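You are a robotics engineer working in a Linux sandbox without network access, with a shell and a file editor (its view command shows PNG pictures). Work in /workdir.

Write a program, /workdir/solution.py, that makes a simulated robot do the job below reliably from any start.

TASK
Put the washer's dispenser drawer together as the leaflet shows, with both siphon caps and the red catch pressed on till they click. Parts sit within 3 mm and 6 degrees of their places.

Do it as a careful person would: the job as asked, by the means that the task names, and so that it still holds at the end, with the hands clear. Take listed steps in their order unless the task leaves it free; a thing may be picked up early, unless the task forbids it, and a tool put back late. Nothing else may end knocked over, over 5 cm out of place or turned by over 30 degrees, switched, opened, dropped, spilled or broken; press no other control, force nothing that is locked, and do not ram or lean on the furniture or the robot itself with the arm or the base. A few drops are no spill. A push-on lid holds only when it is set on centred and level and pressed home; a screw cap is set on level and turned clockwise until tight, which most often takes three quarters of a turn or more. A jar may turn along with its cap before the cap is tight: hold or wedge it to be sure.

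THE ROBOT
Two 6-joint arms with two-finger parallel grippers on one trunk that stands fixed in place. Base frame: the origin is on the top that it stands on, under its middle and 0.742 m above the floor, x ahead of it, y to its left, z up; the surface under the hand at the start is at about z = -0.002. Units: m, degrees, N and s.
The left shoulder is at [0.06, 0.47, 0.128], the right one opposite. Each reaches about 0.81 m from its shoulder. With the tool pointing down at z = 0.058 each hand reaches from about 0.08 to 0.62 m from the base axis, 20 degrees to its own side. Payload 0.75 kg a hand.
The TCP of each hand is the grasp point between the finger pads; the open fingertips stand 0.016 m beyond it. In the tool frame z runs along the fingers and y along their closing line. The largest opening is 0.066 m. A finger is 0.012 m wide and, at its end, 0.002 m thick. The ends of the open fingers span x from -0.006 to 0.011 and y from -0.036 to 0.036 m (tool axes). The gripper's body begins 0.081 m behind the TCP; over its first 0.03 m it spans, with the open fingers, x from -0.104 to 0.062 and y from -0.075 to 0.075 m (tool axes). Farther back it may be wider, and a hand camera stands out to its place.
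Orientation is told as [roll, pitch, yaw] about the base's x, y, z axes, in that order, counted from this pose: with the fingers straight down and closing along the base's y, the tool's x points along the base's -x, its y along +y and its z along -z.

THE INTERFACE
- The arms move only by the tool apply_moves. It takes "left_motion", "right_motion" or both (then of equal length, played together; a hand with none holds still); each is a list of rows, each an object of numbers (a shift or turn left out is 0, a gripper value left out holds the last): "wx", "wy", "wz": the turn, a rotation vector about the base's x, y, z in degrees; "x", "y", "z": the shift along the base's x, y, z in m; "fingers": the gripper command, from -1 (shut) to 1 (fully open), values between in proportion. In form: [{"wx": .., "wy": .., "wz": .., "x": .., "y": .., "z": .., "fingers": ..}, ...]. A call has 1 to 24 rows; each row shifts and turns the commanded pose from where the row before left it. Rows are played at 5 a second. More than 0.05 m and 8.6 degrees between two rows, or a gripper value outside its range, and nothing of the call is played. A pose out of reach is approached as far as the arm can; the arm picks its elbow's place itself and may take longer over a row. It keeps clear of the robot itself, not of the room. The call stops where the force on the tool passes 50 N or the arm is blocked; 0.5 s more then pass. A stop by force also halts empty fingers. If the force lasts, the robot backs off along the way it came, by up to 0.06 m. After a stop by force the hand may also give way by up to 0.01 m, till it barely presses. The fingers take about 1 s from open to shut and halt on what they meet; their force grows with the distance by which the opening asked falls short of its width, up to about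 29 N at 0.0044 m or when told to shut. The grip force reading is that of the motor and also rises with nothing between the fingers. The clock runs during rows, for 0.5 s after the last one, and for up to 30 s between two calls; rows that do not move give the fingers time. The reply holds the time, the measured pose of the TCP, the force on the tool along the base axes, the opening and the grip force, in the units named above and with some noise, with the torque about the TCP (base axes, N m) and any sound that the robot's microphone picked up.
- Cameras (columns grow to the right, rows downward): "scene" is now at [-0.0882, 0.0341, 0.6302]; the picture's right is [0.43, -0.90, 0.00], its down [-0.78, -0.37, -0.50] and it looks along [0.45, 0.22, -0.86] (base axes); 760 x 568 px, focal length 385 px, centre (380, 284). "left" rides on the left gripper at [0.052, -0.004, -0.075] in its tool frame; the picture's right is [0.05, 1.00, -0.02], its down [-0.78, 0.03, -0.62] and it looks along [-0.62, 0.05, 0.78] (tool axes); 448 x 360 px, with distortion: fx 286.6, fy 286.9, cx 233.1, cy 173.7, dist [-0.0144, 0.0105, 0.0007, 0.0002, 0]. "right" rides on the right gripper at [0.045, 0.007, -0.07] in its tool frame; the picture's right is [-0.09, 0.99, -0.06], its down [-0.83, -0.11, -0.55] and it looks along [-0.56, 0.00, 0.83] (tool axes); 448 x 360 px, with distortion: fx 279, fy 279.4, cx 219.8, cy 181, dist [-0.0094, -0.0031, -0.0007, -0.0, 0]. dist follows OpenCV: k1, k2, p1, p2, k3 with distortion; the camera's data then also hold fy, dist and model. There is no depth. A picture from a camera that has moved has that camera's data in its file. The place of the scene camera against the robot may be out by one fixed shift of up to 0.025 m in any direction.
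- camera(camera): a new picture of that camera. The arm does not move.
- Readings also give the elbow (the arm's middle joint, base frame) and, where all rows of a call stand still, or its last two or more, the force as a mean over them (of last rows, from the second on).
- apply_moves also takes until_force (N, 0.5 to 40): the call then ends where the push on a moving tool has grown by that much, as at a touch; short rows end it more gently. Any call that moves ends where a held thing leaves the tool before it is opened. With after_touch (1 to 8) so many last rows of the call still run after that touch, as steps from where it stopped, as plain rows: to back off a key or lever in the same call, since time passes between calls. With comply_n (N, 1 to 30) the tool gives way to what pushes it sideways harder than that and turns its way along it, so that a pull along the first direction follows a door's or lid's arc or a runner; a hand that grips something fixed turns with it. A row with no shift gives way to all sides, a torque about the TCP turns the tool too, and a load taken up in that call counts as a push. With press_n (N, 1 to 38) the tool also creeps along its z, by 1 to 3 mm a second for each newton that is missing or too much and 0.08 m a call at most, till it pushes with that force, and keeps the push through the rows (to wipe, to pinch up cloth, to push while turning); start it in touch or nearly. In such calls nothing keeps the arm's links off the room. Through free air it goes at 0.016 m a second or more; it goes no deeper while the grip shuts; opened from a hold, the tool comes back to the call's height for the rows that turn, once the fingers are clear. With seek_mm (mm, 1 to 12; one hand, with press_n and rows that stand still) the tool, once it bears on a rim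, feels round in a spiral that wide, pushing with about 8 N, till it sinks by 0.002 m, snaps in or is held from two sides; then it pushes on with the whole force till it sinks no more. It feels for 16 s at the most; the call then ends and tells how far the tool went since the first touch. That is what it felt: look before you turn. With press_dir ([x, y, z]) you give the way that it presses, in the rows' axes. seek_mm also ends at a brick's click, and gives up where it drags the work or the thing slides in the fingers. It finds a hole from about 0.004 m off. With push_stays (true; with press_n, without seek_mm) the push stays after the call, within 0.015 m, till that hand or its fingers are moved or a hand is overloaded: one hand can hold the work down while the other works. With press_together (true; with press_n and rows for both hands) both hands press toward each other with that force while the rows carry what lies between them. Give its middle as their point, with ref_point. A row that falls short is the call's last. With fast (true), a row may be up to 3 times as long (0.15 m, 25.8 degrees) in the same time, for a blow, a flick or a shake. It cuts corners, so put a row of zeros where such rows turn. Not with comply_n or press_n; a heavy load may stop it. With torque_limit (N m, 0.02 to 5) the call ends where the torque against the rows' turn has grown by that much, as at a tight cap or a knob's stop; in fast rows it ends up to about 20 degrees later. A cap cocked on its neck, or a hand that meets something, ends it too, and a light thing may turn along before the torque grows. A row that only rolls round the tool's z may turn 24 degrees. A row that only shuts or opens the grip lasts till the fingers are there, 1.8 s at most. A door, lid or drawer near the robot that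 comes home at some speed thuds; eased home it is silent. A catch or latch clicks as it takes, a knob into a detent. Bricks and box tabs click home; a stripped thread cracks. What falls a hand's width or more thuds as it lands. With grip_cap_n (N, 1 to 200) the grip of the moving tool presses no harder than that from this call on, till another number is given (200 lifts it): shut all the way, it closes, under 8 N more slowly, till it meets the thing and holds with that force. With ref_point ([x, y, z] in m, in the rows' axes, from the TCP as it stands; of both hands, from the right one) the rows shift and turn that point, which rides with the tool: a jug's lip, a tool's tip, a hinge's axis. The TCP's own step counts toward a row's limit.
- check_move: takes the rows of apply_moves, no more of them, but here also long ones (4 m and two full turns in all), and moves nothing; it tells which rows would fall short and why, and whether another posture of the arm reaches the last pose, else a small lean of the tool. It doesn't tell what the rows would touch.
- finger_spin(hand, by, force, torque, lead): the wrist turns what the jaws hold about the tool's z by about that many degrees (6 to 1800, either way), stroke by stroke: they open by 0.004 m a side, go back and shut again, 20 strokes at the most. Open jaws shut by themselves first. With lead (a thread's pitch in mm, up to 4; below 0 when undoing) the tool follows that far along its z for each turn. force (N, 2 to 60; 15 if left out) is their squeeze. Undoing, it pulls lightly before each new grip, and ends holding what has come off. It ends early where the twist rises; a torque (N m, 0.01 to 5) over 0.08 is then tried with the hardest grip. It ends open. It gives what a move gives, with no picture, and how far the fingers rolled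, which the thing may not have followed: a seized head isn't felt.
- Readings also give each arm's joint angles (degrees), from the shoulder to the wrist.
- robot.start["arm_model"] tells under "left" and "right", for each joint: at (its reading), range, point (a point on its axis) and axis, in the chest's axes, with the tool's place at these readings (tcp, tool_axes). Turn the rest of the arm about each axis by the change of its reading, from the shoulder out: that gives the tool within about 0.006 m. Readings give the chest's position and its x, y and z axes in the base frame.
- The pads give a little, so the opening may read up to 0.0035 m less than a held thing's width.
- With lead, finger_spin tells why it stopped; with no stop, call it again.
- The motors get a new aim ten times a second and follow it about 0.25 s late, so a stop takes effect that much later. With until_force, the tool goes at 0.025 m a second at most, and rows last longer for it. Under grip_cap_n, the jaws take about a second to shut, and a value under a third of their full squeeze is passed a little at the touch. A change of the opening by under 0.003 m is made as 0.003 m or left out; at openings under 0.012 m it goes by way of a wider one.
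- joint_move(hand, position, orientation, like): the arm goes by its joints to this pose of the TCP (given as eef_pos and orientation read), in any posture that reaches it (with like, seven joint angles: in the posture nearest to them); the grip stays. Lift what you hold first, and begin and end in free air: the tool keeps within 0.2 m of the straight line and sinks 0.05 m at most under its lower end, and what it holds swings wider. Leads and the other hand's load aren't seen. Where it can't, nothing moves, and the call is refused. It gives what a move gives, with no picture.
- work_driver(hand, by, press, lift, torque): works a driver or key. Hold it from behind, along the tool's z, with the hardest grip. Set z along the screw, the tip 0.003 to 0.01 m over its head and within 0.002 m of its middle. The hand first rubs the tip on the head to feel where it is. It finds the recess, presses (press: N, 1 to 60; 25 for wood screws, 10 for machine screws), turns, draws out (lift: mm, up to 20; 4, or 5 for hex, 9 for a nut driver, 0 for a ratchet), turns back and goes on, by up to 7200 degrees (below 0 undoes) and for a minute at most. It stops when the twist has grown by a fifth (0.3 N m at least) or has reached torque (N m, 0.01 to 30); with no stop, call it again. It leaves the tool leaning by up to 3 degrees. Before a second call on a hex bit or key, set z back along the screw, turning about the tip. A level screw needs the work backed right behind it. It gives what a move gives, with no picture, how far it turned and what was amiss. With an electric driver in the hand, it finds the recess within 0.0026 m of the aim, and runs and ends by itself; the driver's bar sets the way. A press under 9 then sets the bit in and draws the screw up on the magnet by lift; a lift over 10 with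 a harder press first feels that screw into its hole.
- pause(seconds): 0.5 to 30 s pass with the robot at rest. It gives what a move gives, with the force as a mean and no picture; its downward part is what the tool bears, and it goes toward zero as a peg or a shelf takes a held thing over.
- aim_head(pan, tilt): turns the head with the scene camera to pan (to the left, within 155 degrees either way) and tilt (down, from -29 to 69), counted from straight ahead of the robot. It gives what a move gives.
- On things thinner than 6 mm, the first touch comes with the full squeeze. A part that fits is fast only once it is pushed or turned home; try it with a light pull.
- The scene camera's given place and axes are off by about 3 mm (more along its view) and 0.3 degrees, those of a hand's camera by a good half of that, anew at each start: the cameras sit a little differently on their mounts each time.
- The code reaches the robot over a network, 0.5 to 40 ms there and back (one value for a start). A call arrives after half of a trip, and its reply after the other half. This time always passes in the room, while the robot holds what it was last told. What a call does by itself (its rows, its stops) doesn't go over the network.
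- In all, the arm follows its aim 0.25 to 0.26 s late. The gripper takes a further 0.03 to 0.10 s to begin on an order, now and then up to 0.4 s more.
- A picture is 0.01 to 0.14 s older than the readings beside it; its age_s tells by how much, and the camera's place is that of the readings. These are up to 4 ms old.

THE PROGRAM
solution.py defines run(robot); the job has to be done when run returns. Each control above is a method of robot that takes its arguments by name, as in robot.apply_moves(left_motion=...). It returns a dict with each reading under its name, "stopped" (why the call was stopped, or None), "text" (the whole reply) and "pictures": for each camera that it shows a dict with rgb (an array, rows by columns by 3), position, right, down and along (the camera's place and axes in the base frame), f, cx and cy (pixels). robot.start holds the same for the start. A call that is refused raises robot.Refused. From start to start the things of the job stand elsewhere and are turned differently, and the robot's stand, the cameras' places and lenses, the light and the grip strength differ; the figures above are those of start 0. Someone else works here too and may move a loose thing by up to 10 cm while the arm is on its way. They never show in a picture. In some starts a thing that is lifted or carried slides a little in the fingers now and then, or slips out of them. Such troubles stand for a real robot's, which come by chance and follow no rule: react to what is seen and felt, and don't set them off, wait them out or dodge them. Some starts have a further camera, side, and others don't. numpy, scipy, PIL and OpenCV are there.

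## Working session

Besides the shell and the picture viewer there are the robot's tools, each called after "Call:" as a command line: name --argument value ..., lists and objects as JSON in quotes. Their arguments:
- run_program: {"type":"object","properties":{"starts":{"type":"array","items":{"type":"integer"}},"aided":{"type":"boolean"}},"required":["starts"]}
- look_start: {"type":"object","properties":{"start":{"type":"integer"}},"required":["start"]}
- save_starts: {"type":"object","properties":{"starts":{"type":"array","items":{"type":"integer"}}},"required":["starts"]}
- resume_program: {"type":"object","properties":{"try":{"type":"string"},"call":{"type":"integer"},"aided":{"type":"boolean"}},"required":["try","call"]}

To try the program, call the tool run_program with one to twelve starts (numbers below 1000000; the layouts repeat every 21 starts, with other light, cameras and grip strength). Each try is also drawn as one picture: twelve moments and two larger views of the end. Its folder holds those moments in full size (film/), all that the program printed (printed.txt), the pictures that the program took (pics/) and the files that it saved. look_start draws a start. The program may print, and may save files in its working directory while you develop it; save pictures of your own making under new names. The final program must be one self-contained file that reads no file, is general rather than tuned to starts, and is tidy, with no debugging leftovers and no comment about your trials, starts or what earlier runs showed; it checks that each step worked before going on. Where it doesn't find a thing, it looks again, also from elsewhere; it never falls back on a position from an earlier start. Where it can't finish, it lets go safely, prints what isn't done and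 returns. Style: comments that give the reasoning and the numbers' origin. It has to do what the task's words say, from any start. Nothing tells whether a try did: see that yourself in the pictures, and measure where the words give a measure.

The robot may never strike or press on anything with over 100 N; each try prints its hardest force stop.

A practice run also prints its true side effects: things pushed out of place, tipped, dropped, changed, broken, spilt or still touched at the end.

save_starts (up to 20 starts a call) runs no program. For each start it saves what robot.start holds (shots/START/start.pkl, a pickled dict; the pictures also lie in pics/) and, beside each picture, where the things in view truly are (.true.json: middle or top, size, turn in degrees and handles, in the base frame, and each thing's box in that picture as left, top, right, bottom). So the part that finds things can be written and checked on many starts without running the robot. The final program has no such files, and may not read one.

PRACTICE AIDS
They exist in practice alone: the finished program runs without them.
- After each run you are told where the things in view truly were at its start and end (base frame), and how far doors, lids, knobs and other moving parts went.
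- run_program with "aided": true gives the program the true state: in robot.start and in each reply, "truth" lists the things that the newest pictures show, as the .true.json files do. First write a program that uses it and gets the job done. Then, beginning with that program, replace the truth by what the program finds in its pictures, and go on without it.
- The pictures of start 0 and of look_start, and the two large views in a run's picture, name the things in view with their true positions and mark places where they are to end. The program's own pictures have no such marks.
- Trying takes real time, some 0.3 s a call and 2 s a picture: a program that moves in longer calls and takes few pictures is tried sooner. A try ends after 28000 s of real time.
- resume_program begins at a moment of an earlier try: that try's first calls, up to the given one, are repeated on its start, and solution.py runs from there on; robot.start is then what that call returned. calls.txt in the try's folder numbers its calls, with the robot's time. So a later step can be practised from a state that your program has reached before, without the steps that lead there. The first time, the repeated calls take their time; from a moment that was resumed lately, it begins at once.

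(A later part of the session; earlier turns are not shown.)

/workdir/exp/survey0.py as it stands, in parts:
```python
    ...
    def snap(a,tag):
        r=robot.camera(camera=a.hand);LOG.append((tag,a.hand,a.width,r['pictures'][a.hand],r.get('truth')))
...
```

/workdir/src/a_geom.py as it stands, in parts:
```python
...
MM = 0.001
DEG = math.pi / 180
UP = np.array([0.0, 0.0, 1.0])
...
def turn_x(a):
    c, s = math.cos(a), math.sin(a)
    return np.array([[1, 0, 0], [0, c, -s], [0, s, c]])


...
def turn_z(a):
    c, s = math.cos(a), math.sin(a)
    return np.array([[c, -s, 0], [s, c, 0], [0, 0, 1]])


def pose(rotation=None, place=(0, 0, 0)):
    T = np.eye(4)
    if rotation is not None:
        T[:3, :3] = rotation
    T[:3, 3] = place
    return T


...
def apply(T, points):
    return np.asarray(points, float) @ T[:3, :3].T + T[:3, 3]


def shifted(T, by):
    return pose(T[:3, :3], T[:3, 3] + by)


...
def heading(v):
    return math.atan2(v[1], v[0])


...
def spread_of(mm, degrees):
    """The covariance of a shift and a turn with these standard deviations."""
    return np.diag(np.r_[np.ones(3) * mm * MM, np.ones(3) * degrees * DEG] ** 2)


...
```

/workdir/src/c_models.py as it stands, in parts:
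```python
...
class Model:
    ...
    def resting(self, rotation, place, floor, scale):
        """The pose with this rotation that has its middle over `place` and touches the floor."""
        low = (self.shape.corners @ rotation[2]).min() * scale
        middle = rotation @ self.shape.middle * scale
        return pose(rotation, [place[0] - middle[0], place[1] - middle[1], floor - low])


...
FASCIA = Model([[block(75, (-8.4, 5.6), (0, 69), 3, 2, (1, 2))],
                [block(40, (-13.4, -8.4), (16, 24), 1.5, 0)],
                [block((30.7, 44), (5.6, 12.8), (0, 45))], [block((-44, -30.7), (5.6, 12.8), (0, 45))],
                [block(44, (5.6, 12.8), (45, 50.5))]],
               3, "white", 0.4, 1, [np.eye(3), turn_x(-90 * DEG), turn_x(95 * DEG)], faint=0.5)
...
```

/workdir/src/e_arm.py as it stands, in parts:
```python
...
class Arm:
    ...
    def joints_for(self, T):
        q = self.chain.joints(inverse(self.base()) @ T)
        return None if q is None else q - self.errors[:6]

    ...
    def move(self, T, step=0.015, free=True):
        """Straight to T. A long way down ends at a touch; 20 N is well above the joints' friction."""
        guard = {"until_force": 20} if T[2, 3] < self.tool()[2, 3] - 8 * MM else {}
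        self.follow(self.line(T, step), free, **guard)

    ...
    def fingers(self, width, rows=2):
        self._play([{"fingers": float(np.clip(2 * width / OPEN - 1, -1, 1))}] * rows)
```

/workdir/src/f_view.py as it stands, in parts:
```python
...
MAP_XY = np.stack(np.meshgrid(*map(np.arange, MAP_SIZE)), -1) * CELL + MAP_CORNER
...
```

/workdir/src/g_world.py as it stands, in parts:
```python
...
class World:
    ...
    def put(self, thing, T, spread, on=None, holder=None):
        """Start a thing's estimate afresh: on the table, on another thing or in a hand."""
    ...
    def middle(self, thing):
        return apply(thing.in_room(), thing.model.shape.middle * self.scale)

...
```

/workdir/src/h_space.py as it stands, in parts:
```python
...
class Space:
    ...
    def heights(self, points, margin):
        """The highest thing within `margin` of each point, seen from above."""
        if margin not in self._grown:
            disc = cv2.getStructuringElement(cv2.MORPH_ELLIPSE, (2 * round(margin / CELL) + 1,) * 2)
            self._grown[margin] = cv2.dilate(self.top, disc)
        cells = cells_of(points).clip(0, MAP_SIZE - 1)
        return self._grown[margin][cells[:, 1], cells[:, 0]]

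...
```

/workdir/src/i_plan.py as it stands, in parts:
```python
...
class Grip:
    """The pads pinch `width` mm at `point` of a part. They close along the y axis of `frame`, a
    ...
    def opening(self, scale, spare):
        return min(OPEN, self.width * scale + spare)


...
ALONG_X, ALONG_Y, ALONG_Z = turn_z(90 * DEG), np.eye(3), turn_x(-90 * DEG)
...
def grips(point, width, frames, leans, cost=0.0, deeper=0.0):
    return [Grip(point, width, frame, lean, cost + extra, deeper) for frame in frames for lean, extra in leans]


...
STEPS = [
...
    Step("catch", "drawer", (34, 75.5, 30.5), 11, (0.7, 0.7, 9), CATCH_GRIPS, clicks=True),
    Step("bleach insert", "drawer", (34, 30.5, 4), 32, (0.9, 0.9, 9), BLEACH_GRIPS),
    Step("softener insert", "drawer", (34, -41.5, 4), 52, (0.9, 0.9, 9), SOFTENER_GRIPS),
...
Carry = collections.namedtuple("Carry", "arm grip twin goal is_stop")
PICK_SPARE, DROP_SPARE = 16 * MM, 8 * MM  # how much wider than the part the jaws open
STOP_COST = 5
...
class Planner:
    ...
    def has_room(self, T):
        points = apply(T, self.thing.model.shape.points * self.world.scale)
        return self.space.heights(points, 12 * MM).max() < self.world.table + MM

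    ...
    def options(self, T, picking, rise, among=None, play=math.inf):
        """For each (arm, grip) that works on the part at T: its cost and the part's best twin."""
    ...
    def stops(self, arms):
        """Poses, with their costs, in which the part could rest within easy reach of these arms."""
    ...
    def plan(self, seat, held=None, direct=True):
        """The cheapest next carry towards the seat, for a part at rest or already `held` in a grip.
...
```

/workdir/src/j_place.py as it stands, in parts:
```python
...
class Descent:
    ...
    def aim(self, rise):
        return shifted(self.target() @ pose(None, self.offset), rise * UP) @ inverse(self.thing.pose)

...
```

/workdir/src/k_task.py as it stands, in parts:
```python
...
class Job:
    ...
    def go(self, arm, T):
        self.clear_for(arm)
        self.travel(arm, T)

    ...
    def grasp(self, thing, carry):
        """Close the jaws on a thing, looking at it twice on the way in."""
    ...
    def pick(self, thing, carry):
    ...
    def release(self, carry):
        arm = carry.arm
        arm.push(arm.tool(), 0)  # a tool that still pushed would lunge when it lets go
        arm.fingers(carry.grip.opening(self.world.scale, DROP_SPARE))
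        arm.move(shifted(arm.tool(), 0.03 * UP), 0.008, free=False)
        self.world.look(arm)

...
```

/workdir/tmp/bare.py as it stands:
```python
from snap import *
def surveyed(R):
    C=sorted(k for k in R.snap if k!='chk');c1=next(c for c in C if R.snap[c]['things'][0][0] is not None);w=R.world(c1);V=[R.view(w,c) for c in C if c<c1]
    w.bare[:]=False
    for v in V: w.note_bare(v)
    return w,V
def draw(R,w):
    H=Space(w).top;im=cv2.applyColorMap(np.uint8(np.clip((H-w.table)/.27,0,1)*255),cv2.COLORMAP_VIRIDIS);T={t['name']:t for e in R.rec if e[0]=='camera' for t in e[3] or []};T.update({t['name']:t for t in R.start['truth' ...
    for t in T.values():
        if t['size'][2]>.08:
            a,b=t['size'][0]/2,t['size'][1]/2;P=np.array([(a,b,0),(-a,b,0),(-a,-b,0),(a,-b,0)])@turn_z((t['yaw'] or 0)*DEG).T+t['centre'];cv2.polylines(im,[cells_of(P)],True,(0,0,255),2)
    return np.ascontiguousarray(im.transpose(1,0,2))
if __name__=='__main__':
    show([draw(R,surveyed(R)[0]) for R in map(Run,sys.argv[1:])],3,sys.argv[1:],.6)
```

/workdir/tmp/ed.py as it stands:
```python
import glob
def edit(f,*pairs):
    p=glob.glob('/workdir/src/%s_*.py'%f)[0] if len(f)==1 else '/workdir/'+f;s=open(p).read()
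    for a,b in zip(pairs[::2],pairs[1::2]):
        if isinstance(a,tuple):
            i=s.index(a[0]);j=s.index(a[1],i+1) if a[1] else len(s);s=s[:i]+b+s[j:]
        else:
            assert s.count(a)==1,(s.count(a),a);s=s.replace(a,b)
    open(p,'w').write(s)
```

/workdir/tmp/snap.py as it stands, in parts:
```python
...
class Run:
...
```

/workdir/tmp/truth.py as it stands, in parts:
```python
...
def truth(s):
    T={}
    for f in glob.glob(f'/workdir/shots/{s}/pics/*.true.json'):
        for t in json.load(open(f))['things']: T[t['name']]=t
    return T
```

```bash
cd /workdir/tmp && export OMP_NUM_THREADS=1 OPENBLAS_NUM_THREADS=1 && cp -r ../src /workdir/src_018 && cat > e1.py <<'EOF'
from ed import edit
edit('i',
('    def tool(self, scale):','    def as_held'),
'''    def tool(self, scale, back=0.0):
        """The tool's pose in the part's frame, with `back` still to go."""
        return pose(self.rotation, self.point * scale - self.rotation @ (self.pad + back * UP))

''',
'''# Leans with their costs.''',
'''class Scoop(Grip):
    """On its back the fascia rests on its guides, with 7 mm of air under its top edge. A fingertip
    slides in there, as flat as the finger rail lets the hand lie. The jaws shut askew, and the
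    fascia comes round to them as it is raised."""

    SLOPE, EDGE = 40 * DEG, np.array([0, 5.6, 67]) * MM

    def tool(self, scale, back=0.0, raised=0.0):
        askew, edge = max(self.SLOPE - raised, 0), self.EDGE * scale
        square = shifted(super().tool(scale), -edge - [0, PICK_SPARE / 2 * askew / self.SLOPE, 0])
        return pose(turn_x(askew), edge + back * turn_x(15 * DEG) @ UP) @ square


# Leans with their costs.''',
'''DRAWER_GRIPS =''','''# A fascia that has fallen over is stood up by its top edge or, if it lies on its face, by a guide.
# Where no hand can do that, it is first moved by its handle or by the bridge between the guides.
RAISING_GRIPS = [Scoop((0, -1.35, 63.3 + abs(lean) / 11), 13.9, frame, lean, abs(lean) / 6, 0)
                 for frame in (ALONG_Y, REVERSED) for lean in (0, 10, -10)]
RAISING_GRIPS += [Grip((x, 12.8, 40), 13.3, frame, lean, 0, 0) for x in (-37.3, 37.3)
                  for frame, lean in ((ALONG_X @ REVERSED, 50), (ALONG_X, -45))]
FLAT_GRIPS = (grips((0, -13.4, 20), 8, [ALONG_Z.T, ALONG_Z.T @ REVERSED], [(0, 0)])
              + grips((0, 10.8, 47.7), 5.5, [ALONG_Z, ALONG_Z @ REVERSED], [(0, 0)]))
DRAWER_GRIPS =''',
('def backed_off(','class Planner'),
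'''def raising(world, grip, T):
    """The poses of the fascia and of the tool as it is turned upright from T about its heel."""
    tilt, facing = math.atan2(T[2, 1], T[2, 2]), turn_z(heading(T[:3, 0]))
    heel = np.array([0, 12.8 if tilt < 0 else -8.4, 0]) * MM * world.scale
    for angle in np.linspace(tilt, 0, 19):
        U = FASCIA.resting(facing @ turn_x(angle), T[:3, 3], world.table, world.scale)
        U = shifted(U, (apply(T, heel) - apply(U, heel)) * [1, 1, 0])
        yield U, U @ (grip.tool(world.scale, raised=angle - tilt) if tilt < 0 else grip.tool(world.scale))


''',
"[backed_off(tool, 0.045)] * picking","[T @ twin @ grip.tool(scale, 0.045)] * picking",
'''    def plan_set_down(''','''    def plan_raising(self):
        """For a fascia that lies: a grip that stands it up, or a carry to where there is one."""
        world, here = self.world, self.thing.pose

        def best_at(T):
            result = (math.inf, None)
            for arm, grip in itertools.product(world.arms, RAISING_GRIPS):
                if isinstance(grip, Scoop) == (T[2, 1] < 0):
                    parts, tools = zip(*raising(world, grip, T))
                    tools = [T @ grip.tool(world.scale, 0.045), *tools[::3]]
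                    cost = grip.cost + self.cost(arm, tools, grip.opening(world.scale, PICK_SPARE))
                    if cost < result[0] and self.has_room(parts[-1], 2 * MM) \\
                            and np.abs(np.diff([arm.joints_for(U) for U in tools], axis=0)).max() < 45 * DEG:
                        result = cost, Carry(arm, grip, np.eye(4), None, False)
            return result

        least, best = best_at(here)
        picks = self.options(here, True, 0.035, list(itertools.product(world.arms, FLAT_GRIPS)))
        first = min(picks, key=lambda key: picks[key][0], default=None)
        for stop_cost, stop in self.stops({first[0]}) if picks else ():
            if STOP_COST + stop_cost + picks[first][0] < least:
                for key, (cost, _) in self.options(stop, False, 0.035, picks).items():
                    cost += STOP_COST + stop_cost + picks[key][0] + best_at(stop)[0]
                    if cost < least:
                        least, best = cost, Carry(*key, np.eye(4), stop, True)
        return best

    def plan_set_down(''',
'''    def has_room(self, T):''','''    def has_room(self, T, margin=12 * MM):''',
"heights(points, 12 * MM)","heights(points, margin)",
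'''        for arm in world.arms:
            reach =''','''        cost += 2 * np.linalg.norm(MAP_XY - world.middle(self.thing)[:2], axis=2)
        for arm in world.arms:
            reach =''',
'''        thing = self.thing
        picks =''','''        thing = self.thing
        if thing.model is FASCIA and not held and thing.pose[2, 2] < 0.5:
            return self.plan_raising()
        picks =''',
'''its seat or, for a stop on the way, its pose on the table.''','''its seat or, for a stop on the way, its pose on the table; there is none for standing it up.''')
edit('k',
'''            ends = [carry.goal if carry.is_stop else seat @ carry.goal]
            ends += [] if thing.holder else [thing.pose @ carry.twin]
''','''            ends = [] if carry.goal is None else [carry.goal if carry.is_stop else seat @ carry.goal]
            ends += [] if thing.holder else [thing.pose @ carry.twin]
''',
'''                    or planner.plan(seat, self.carry.grip)''','''                    or planner.plan(seat, self.carry.grip) or planner.plan_set_down(self.carry.grip)''',
"return backed_off(thing.pose @ carry.twin @ carry.grip.tool(world.scale), back)","return thing.pose @ carry.twin @ carry.grip.tool(world.scale, back)",
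'''        if not max(width - 4.5 * MM, 0.3 * width) < arm.width < width + 2.5 * MM:
            arm.fingers(opening)
            arm.move(backed_off(arm.tool(), 0.04), free=False)
''','''        widest = opening if isinstance(carry.grip, Scoop) else width + 2.5 * MM
        if not max(width - 4.5 * MM, 0.3 * width) < arm.width < widest:
            arm.fingers(opening)
            arm.move(aim(0.04), free=False)
''',
'''    def set_down(self''','''    def stand_up(self, thing, carry):
        world, arm = self.world, carry.arm
        self.grasp(thing, carry)
        parts, tools = zip(*raising(world, carry.grip, thing.pose))
        thing.doubted = True
        try:
            for T in tools[2::2]:
                arm.move(T, 0.006, free=False)
            world.put(thing, parts[-1], spread_of((4, 4, 0.5), (0.5, 0.5, 4)))
        finally:
            self.release(carry)

    def set_down(self''',
'''        if not thing.holder:
            self.pick(thing, self.carry)
''','''        if self.carry.goal is None:
            self.stand_up(thing, self.carry)
            return False
        if not thing.holder:
            self.pick(thing, self.carry)
''',"job.advance, step), 10)","job.advance, step), 16)")
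EOF
python e1.py; cat > t1.py <<'EOF'
from bare import *
for r in ('18_6','18_15','13_2','17_9'):
    R=Run(r);b=surveyed(R)[0].bare;C=sorted(k for k in R.snap if k!='chk');c=next(c for c in C[::-1] if R.snap[c]['things'][1][0] is not None and 'fascia panel' in R.truth(c));w=R.world(c);w.bare=b;th=w['fascia'];t=R.truth(c)['fascia panel']
    print(r,w.middle(th),heading(th.pose[:3,0])/DEG,th.pose[2,:3],th.lead,t['centre'],t['yaw'])
    o=[];T0=th.pose;t0=time.time()
    for rest in FASCIA.rests[1:]:
      for yaw in range(0,360,45):
        th.pose=FASCIA.resting(turn_z(yaw*DEG)@rest,t['centre'],w.table,w.scale);k=Planner(w,STEPS[-1]).plan_raising()
        o.append('-' if k is None else k.arm.hand[0]+('stop' if k.is_stop else 'UP'))
    print(o,time.time()-t0)
EOF
python t1.py
```

```text
18_6 [ 0.269 -0.076  0.008] -166.59407391429343 [-0. -1. -0.] 1.4305676224852828 [0.267, -0.076, 0.009] -167.0
['-', '-', '-', '-', '-', '-', '-', '-', '-', '-', '-', '-', '-', '-', '-', '-'] 94.3298270702362
18_15 [ 0.168 -0.053  0.011] -1.00984005640888 [-0.003 -1.     0.009] 1.1702240243907274 [0.166, -0.052, 0.011] -1.0
['rstop', 'rstop', 'rstop', 'lstop', 'lstop', 'rUP', 'rUP', 'rstop', '-', '-', '-', '-', '-', '-', '-', '-'] 31.776488542556763
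13_2 [0.329 0.218 0.008] -151.34091453210675 [-0.002 -1.     0.009] 0.03539028229859653 [0.332, 0.219, 0.006] -151.0
['lstop', 'lstop', 'lstop', 'lstop', 'lUP', 'lstop', 'lstop', 'lstop', '-', '-', '-', '-', '-', '-', '-', '-'] 20.72728443145752
17_9 [ 0.226 -0.167  0.005] 122.12119240927704 [ 0.005 -1.     0.012] 1.5561820081182258 [0.228, -0.165, 0.005] 122.0
['rUP', 'rUP', 'rUP', 'rstop', 'rUP', 'rUP', 'rUP', 'rUP', '-', '-', '-', '-', '-', '-', '-', '-'] 26.66167140007019
```

```bash
cd /workdir && wc -l src/* && cat src/i_plan.py
```

```text
   181 src/a_geom.py
   121 src/b_shape.py
   111 src/c_models.py
   204 src/d_picture.py
   182 src/e_arm.py
   112 src/f_view.py
   335 src/g_world.py
   130 src/h_space.py
   272 src/i_plan.py
    84 src/j_place.py
   455 src/k_task.py
  2187 total


# ----------------------------------------------------------------------------------------
# The leaflet's steps, and choosing a hand and a grip for each
# ----------------------------------------------------------------------------------------

class Grip:
    """The pads pinch `width` mm at `point` of a part. They close along the y axis of `frame`, a
    rotation of the part's axes; the hand leans by `lean` degrees about that line, camera side up."""

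    def __init__(self, point, width, frame, lean, cost, deeper):
        self.point, self.width, self.cost = np.array(point) * MM, width * MM, cost
        self.rotation = frame @ FINGERS_DOWN @ turn_y(lean * DEG)
        self.pad = PAD - [0, 0, deeper * MM]

    def tool(self, scale, back=0.0):
        """The tool's pose in the part's frame, with `back` still to go."""
        return pose(self.rotation, self.point * scale - self.rotation @ (self.pad + back * UP))

    def as_held(self, held):
        """This grip as it has turned out, with the part at `held` in the tool's frame."""
        grip = copy.copy(self)
        grip.rotation, grip.point, grip.pad = held[:3, :3].T, np.zeros(3), held[:3, 3]
        return grip

    def opening(self, scale, spare):
        return min(OPEN, self.width * scale + spare)


class Scoop(Grip):
    """On its back the fascia rests on its guides, with 7 mm of air under its top edge. A fingertip
    slides in there, as flat as the finger rail lets the hand lie. The jaws shut askew, and the
    fascia comes round to them as it is raised."""

    SLOPE, EDGE = 40 * DEG, np.array([0, 5.6, 67]) * MM

    def tool(self, scale, back=0.0, raised=0.0):
        askew, edge = max(self.SLOPE - raised, 0), self.EDGE * scale
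        square = shifted(super().tool(scale), -edge - [0, PICK_SPARE / 2 * askew / self.SLOPE, 0])
        return pose(turn_x(askew), edge + back * turn_x(15 * DEG) @ UP) @ square


# Leans with their costs. A part that stands is taken from above, leaning only for reach. One
# that lies has to turn by a right angle: about half of it at the table and half at its seat.
FROM_ABOVE = [(0, 0), (12, 0.3), (-12, 0.3), (24, 1), (-24, 1.2), (34, 2)]
ASLANT = [(40, 0), (45, 0.2), (35, 0.2), (-45, 2), (-50, 2)]
# These only serve to move or turn a part on the table.
CROSSWISE = [(90, 0), (-90, 0), (70, 1), (-70, 1), (110, 1), (-110, 1), (135, 2), (-135, 2)]
ALONG_X, ALONG_Y, ALONG_Z = turn_z(90 * DEG), np.eye(3), turn_x(-90 * DEG)
REVERSED = turn_z(180 * DEG)


def grips(point, width, frames, leans, cost=0.0, deeper=0.0):
    return [Grip(point, width, frame, lean, cost + extra, deeper) for frame in frames for lean, extra in leans]


class Step:
    """A part and its seat on its `ground`, the height over the seat at which it meets the rim, and
    how closely it has to be placed there along each axis (all in mm). A part that the hand's own
    camera sees badly is `watched` by the other hand's. One that `sidles` comes down that far
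    beside its seat and feels its way in from there."""

    def __init__(self, name, ground, seat, mouth, play, all_grips, clicks=False, watched=False, sidles=(0, 0, 0)):
        self.name, self.ground, self.grips, self.clicks, self.watched = name, ground, all_grips, clicks, watched
        self.seat, self.mouth, self.play, self.sidles = (np.array(v) * MM for v in (seat, mouth, play, sidles))


# Each grip is as deep as the walls round the seat let the fingertips go. The gate is taken
# across its tab: the jaws then centre it where its slot is tightest, and the camera sees its face.
GATE_GRIPS = (grips((0, 0, 42), 28, [ALONG_X], [(-12, 0), (-24, 0.2), (0, 1), (-34, 1.6), (12, 3), (24, 4), (34, 5)])
              + grips((0, 0, 42), 8, [ALONG_Y], FROM_ABOVE, 5)
              + grips((0, 0, 43), 28, [ALONG_X], ASLANT + CROSSWISE, 3, deeper=-4))
CATCH_GRIPS = (grips((0, 0, 12), 28, [ALONG_X], ASLANT + FROM_ABOVE + CROSSWISE, deeper=-0.5)
               + grips((0, 0, 11), 22, [ALONG_Z, ALONG_Z @ REVERSED], FROM_ABOVE, 2))
INSERT_GRIPS = (grips((0, 0, 39.5), 52.4, [ALONG_X], FROM_ABOVE)
                + grips((0, 0, 42), 52.4, [ALONG_X], FROM_ABOVE, 0.5)
                + grips((0, 0, 41), 52.4, [ALONG_X], ASLANT + CROSSWISE, 3))
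BLEACH_GRIPS = INSERT_GRIPS + grips((0, 24.6, 39), 3.2, [ALONG_Y, REVERSED], FROM_ABOVE + ASLANT, 6)
SOFTENER_GRIPS = INSERT_GRIPS + grips((0, 39.6, 39), 3.2, [ALONG_Y, REVERSED], FROM_ABOVE + ASLANT, 6)
CAP_GRIPS = (grips((0, 0, 48), 23, [ALONG_Y], ASLANT + FROM_ABOVE, deeper=2.5)
             + grips((0, 0, 29), 18, [ALONG_Y], CROSSWISE, deeper=2)
             + grips((0, 0, 27), 54, [ALONG_Z, ALONG_Z @ REVERSED], [(0, 0)], 4))
FASCIA_GRIPS = grips((0, -1.35, 58.5), 13.9, [ALONG_Y, REVERSED], FROM_ABOVE)
# A fascia that has fallen over is stood up by its top edge or, if it lies on its face, by a guide.
# Where no hand can do that, it is first moved by its handle or by the bridge between the guides.
RAISING_GRIPS = [Scoop((0, -1.35, 63.3 + abs(lean) / 11), 13.9, frame, lean, abs(lean) / 6, 0)
                 for frame in (ALONG_Y, REVERSED) for lean in (0, 10, -10)]
RAISING_GRIPS += [Grip((x, 12.8, 40), 13.3, frame, lean, 0, 0) for x in (-37.3, 37.3)
                  for frame, lean in ((ALONG_X @ REVERSED, 50), (ALONG_X, -45))]
FLAT_GRIPS = (grips((0, -13.4, 20), 8, [ALONG_Z.T, ALONG_Z.T @ REVERSED], [(0, 0)])
              + grips((0, 10.8, 47.7), 5.5, [ALONG_Z, ALONG_Z @ REVERSED], [(0, 0)]))
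DRAWER_GRIPS = (grips((-62.5, -15, 29), 3, [ALONG_X, ALONG_X @ REVERSED], FROM_ABOVE)
                + grips((-28, 92, 29), 3, [ALONG_Y, REVERSED], FROM_ABOVE, 0.5))

STEPS = [
    Step("gate", "drawer", (-28.5, 23.5, 4), 32, (0.5, 0.7, 9), GATE_GRIPS, watched=True),
    Step("catch", "drawer", (34, 75.5, 30.5), 11, (0.7, 0.7, 9), CATCH_GRIPS, clicks=True),
    Step("bleach insert", "drawer", (34, 30.5, 4), 32, (0.9, 0.9, 9), BLEACH_GRIPS),
    Step("softener insert", "drawer", (34, -41.5, 4), 52, (0.9, 0.9, 9), SOFTENER_GRIPS),
    Step("bleach cap", "bleach insert", (0, 0, 8), 28, (0.8, 0.8, 9), CAP_GRIPS, clicks=True, watched=True),
    Step("softener cap", "softener insert", (0, 0, 8), 28, (0.8, 0.8, 9), CAP_GRIPS, clicks=True, watched=True),
    # The fascia's guides drop between a plate and the taller front wall, with 0.6 mm to spare.
    Step("fascia", "drawer", (0, -99.8, 3), 48, (0.5, 1.2, 2), FASCIA_GRIPS, watched=True, sidles=(0, -2, 0)),
]
SLIDE = Step("drawer", None, (0, 0, 0), 0, 0, DRAWER_GRIPS)

# An arm takes a part, turned by `twin`, with a grip. `goal` is the twin of the part to put on
# its seat or, for a stop on the way, its pose on the table; there is none for standing it up.
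Carry = collections.namedtuple("Carry", "arm grip twin goal is_stop")

PICK_SPARE, DROP_SPARE = 16 * MM, 8 * MM  # how much wider than the part the jaws open
STOP_COST = 5


def raising(world, grip, T):
    """The poses of the fascia and of the tool as it is turned upright from T about its heel."""
    tilt, facing = math.atan2(T[2, 1], T[2, 2]), turn_z(heading(T[:3, 0]))
    heel = np.array([0, 12.8 if tilt < 0 else -8.4, 0]) * MM * world.scale
    for angle in np.linspace(tilt, 0, 19):
        U = FASCIA.resting(facing @ turn_x(angle), T[:3, 3], world.table, world.scale)
        U = shifted(U, (apply(T, heel) - apply(U, heel)) * [1, 1, 0])
        yield U, U @ (grip.tool(world.scale, raised=angle - tilt) if tilt < 0 else grip.tool(world.scale))


class Planner:
    def __init__(self, world, step, without=()):
        self.world, self.step, self.thing = world, step, world[step.name]
        self.space = Space(world, [self.thing, *without])

    def has_room(self, T, margin=12 * MM):
        points = apply(T, self.thing.model.shape.points * self.world.scale)
        return self.space.heights(points, margin).max() < self.world.table + MM

    def cost(self, arm, poses, opening, play=math.inf):
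        """The cost of passing through these tool poses, if they have to be met within `play`."""
        cost = max(arm.strain(arm.joints_for(T)) for T in poses)
        if cost < math.inf:
            # With the elbow bent by less than 70 degrees, the arm begins to move in jerks.
            cost += 0.2 * MM / play * max(70 - arm.joints_for(poses[1])[2] / DEG, 0)
            points = hand_points(arm, opening)
            tips = points[:, 2] > -15 * MM
            for T in poses:
                placed = apply(T, points)
                if self.space.gap(placed[tips], 0) < 0.5 * MM or self.space.gap(placed[~tips], 4 * MM) < 4 * MM:
                    return math.inf
                cost += 0.7 * (self.space.gap(placed[tips], 4 * MM) < 0.5 * MM)
                cost += 0.7 * (self.space.gap(placed[~tips], 16 * MM) < 8 * MM)
        return cost

    def options(self, T, picking, rise, among=None, play=math.inf):
        """For each (arm, grip) that works on the part at T: its cost and the part's best twin."""
        scale, result = self.world.scale, {}
        for arm, grip in among or itertools.product(self.world.arms, self.step.grips):
            opening = grip.opening(scale, PICK_SPARE if picking else DROP_SPARE)
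            for twin in self.thing.model.twins:
                tool = T @ twin @ grip.tool(scale)
                if abs(tool[2, 1]) < 0.14 and tool[2, 2] < -0.45:
                    poses = [tool, shifted(tool, rise * UP)] + [T @ twin @ grip.tool(scale, 0.045)] * picking
                    cost = self.cost(arm, poses, opening, play) + grip.cost / 2
                    if cost < result.get((arm, grip), [math.inf])[0]:
                        result[arm, grip] = cost, twin
        return result

    def endings(self, seat, among=None):
        return self.options(seat, False, self.step.mouth + 0.025, among, self.step.play.min())

    def stops(self, arms):
        """Poses, with their costs, in which the part could rest within easy reach of these arms."""
        world, model = self.world, self.thing.model
        room = cv2.distanceTransform(np.uint8(self.space.top < world.table + MM), cv2.DIST_L2, 5) * CELL
        room -= np.sort(model.shape.high - model.shape.low)[0] / 2
        cost = 8 * np.maximum(0.06 - room, 0) + 100 * ((room < 0.014) | (MAP_XY[..., 0] < 0.08))
        cost += 2 * np.linalg.norm(MAP_XY - world.middle(self.thing)[:2], axis=2)
        for arm in world.arms:
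            reach = np.linalg.norm(MAP_XY - arm.chain.shoulder[:2], axis=2)
            cost += 100 * (reach < 0.2) + 40 * (reach - 0.36) ** 2 * (arm in arms)
        for _ in range(20):
            at = np.unravel_index(cost.argmin(), cost.shape)
            for rank, rest in enumerate(model.rests if cost[at] < 100 else ()):
                for yaw in range(0, 360 // len(model.twins) if abs(rest[2, 2]) > 0.9 else 360, 30):
                    T = model.resting(turn_z(yaw * DEG) @ rest, MAP_XY[at], world.table, world.scale)
                    if self.has_room(T):
                        yield cost[at] + rank, T
            cost[np.linalg.norm(MAP_XY - MAP_XY[at], axis=2) < 0.035] = 100

    def plan(self, seat, held=None, direct=True):
        """The cheapest next carry towards the seat, for a part at rest or already `held` in a grip.

        A stop on the table lets the other hand take over, or the same one with another grip.
        """
        thing = self.thing
        if thing.model is FASCIA and not held and thing.pose[2, 2] < 0.5:
            return self.plan_raising()
        picks = {(thing.holder, held): (0, None)} if held else self.options(thing.pose, True, 0.035)
        if not picks:
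            return None
        least, best = math.inf, None
        for key, (cost, twin) in self.endings(seat, picks).items() if direct else ():
            if picks[key][0] + cost < least:
                least, best = picks[key][0] + cost, Carry(*key, picks[key][1], twin, False)
        ends = self.endings(seat) if least > STOP_COST else {}
        if not ends:
            return best
        first, last = (min(choice, key=lambda key: choice[key][0]) for choice in (picks, ends))
        for stop_cost, stop in self.stops({first[0], last[0]}):
            if STOP_COST + stop_cost + picks[first][0] + ends[last][0] < least:
                drops = self.options(stop, False, 0.035, picks)
                again = self.options(stop, True, 0.035, ends) if drops else {}
                if again:
                    key = min(drops, key=lambda key: picks[key][0] + drops[key][0])
                    cost = STOP_COST + stop_cost + picks[key][0] + drops[key][0] \
                        + min(again[other][0] + ends[other][0] for other in again)
                    if cost < least:
                        least, best = cost, Carry(*key, picks[key][1], stop @ drops[key][1], True)
        return best

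    def plan_raising(self):
        """For a fascia that lies: a grip that stands it up, or a carry to where there is one."""
        world, here = self.world, self.thing.pose

        def best_at(T):
            result = (math.inf, None)
            for arm, grip in itertools.product(world.arms, RAISING_GRIPS):
                if isinstance(grip, Scoop) == (T[2, 1] < 0):
                    parts, tools = zip(*raising(world, grip, T))
                    tools = [T @ grip.tool(world.scale, 0.045), *tools[::3]]
                    cost = grip.cost + self.cost(arm, tools, grip.opening(world.scale, PICK_SPARE))
                    if cost < result[0] and self.has_room(parts[-1], 2 * MM) \
                            and np.abs(np.diff([arm.joints_for(U) for U in tools], axis=0)).max() < 45 * DEG:
                        result = cost, Carry(arm, grip, np.eye(4), None, False)
            return result

        least, best = best_at(here)
        picks = self.options(here, True, 0.035, list(itertools.product(world.arms, FLAT_GRIPS)))
        first = min(picks, key=lambda key: picks[key][0], default=None)
        for stop_cost, stop in self.stops({first[0]}) if picks else ():
            if STOP_COST + stop_cost + picks[first][0] < least:
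                for key, (cost, _) in self.options(stop, False, 0.035, picks).items():
                    cost += STOP_COST + stop_cost + picks[key][0] + best_at(stop)[0]
                    if cost < least:
                        least, best = cost, Carry(*key, np.eye(4), stop, True)
        return best

    def plan_set_down(self, held):
        """Any carry that leaves the held part at rest on the table."""
        key = (self.thing.holder, held)
        for _, stop in self.stops({key[0]}):
            for _, twin in self.options(stop, False, 0.035, [key]).values():
                return Carry(*key, None, stop @ twin, True)
        return None


def plan_slide(world, step, seat, home):
    """Where a seat is hard to reach: a slide of the drawer that makes it much easier.

    The drawer stays within 35 mm and 20 degrees of `home`, so it still counts as in its place.
    """
    drawer = world["drawer"]
    placer, mover = (Planner(world, each, world.load_of(drawer)) for each in (step, SLIDE))

    def effort(T):
        return min([cost for cost, _ in placer.endings(T @ inverse(drawer.pose) @ seat).values()] + [math.inf])

    least, best = effort(drawer.pose) - 4, None
    picks = mover.options(drawer.pose, True, 0.035) if least > 0 else {}
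    for way, yaw in itertools.product(range(0, 360, 30), (0, -10, 10, -20, 20)) if picks else ():
        T = nudged(home, np.r_[turn_z(way * DEG)[0] * 0.035, 0, 0, yaw * DEG])
        cost = effort(T) + abs(yaw) / 50 if mover.has_room(T) else math.inf
        for key, (extra, _) in mover.options(T, False, 0.035, picks).items() if cost < least else ():
            if cost + (picks[key][0] + extra) / 2 < least:
                least, best = cost + (picks[key][0] + extra) / 2, Carry(*key, np.eye(4), T, True)
    return best
```

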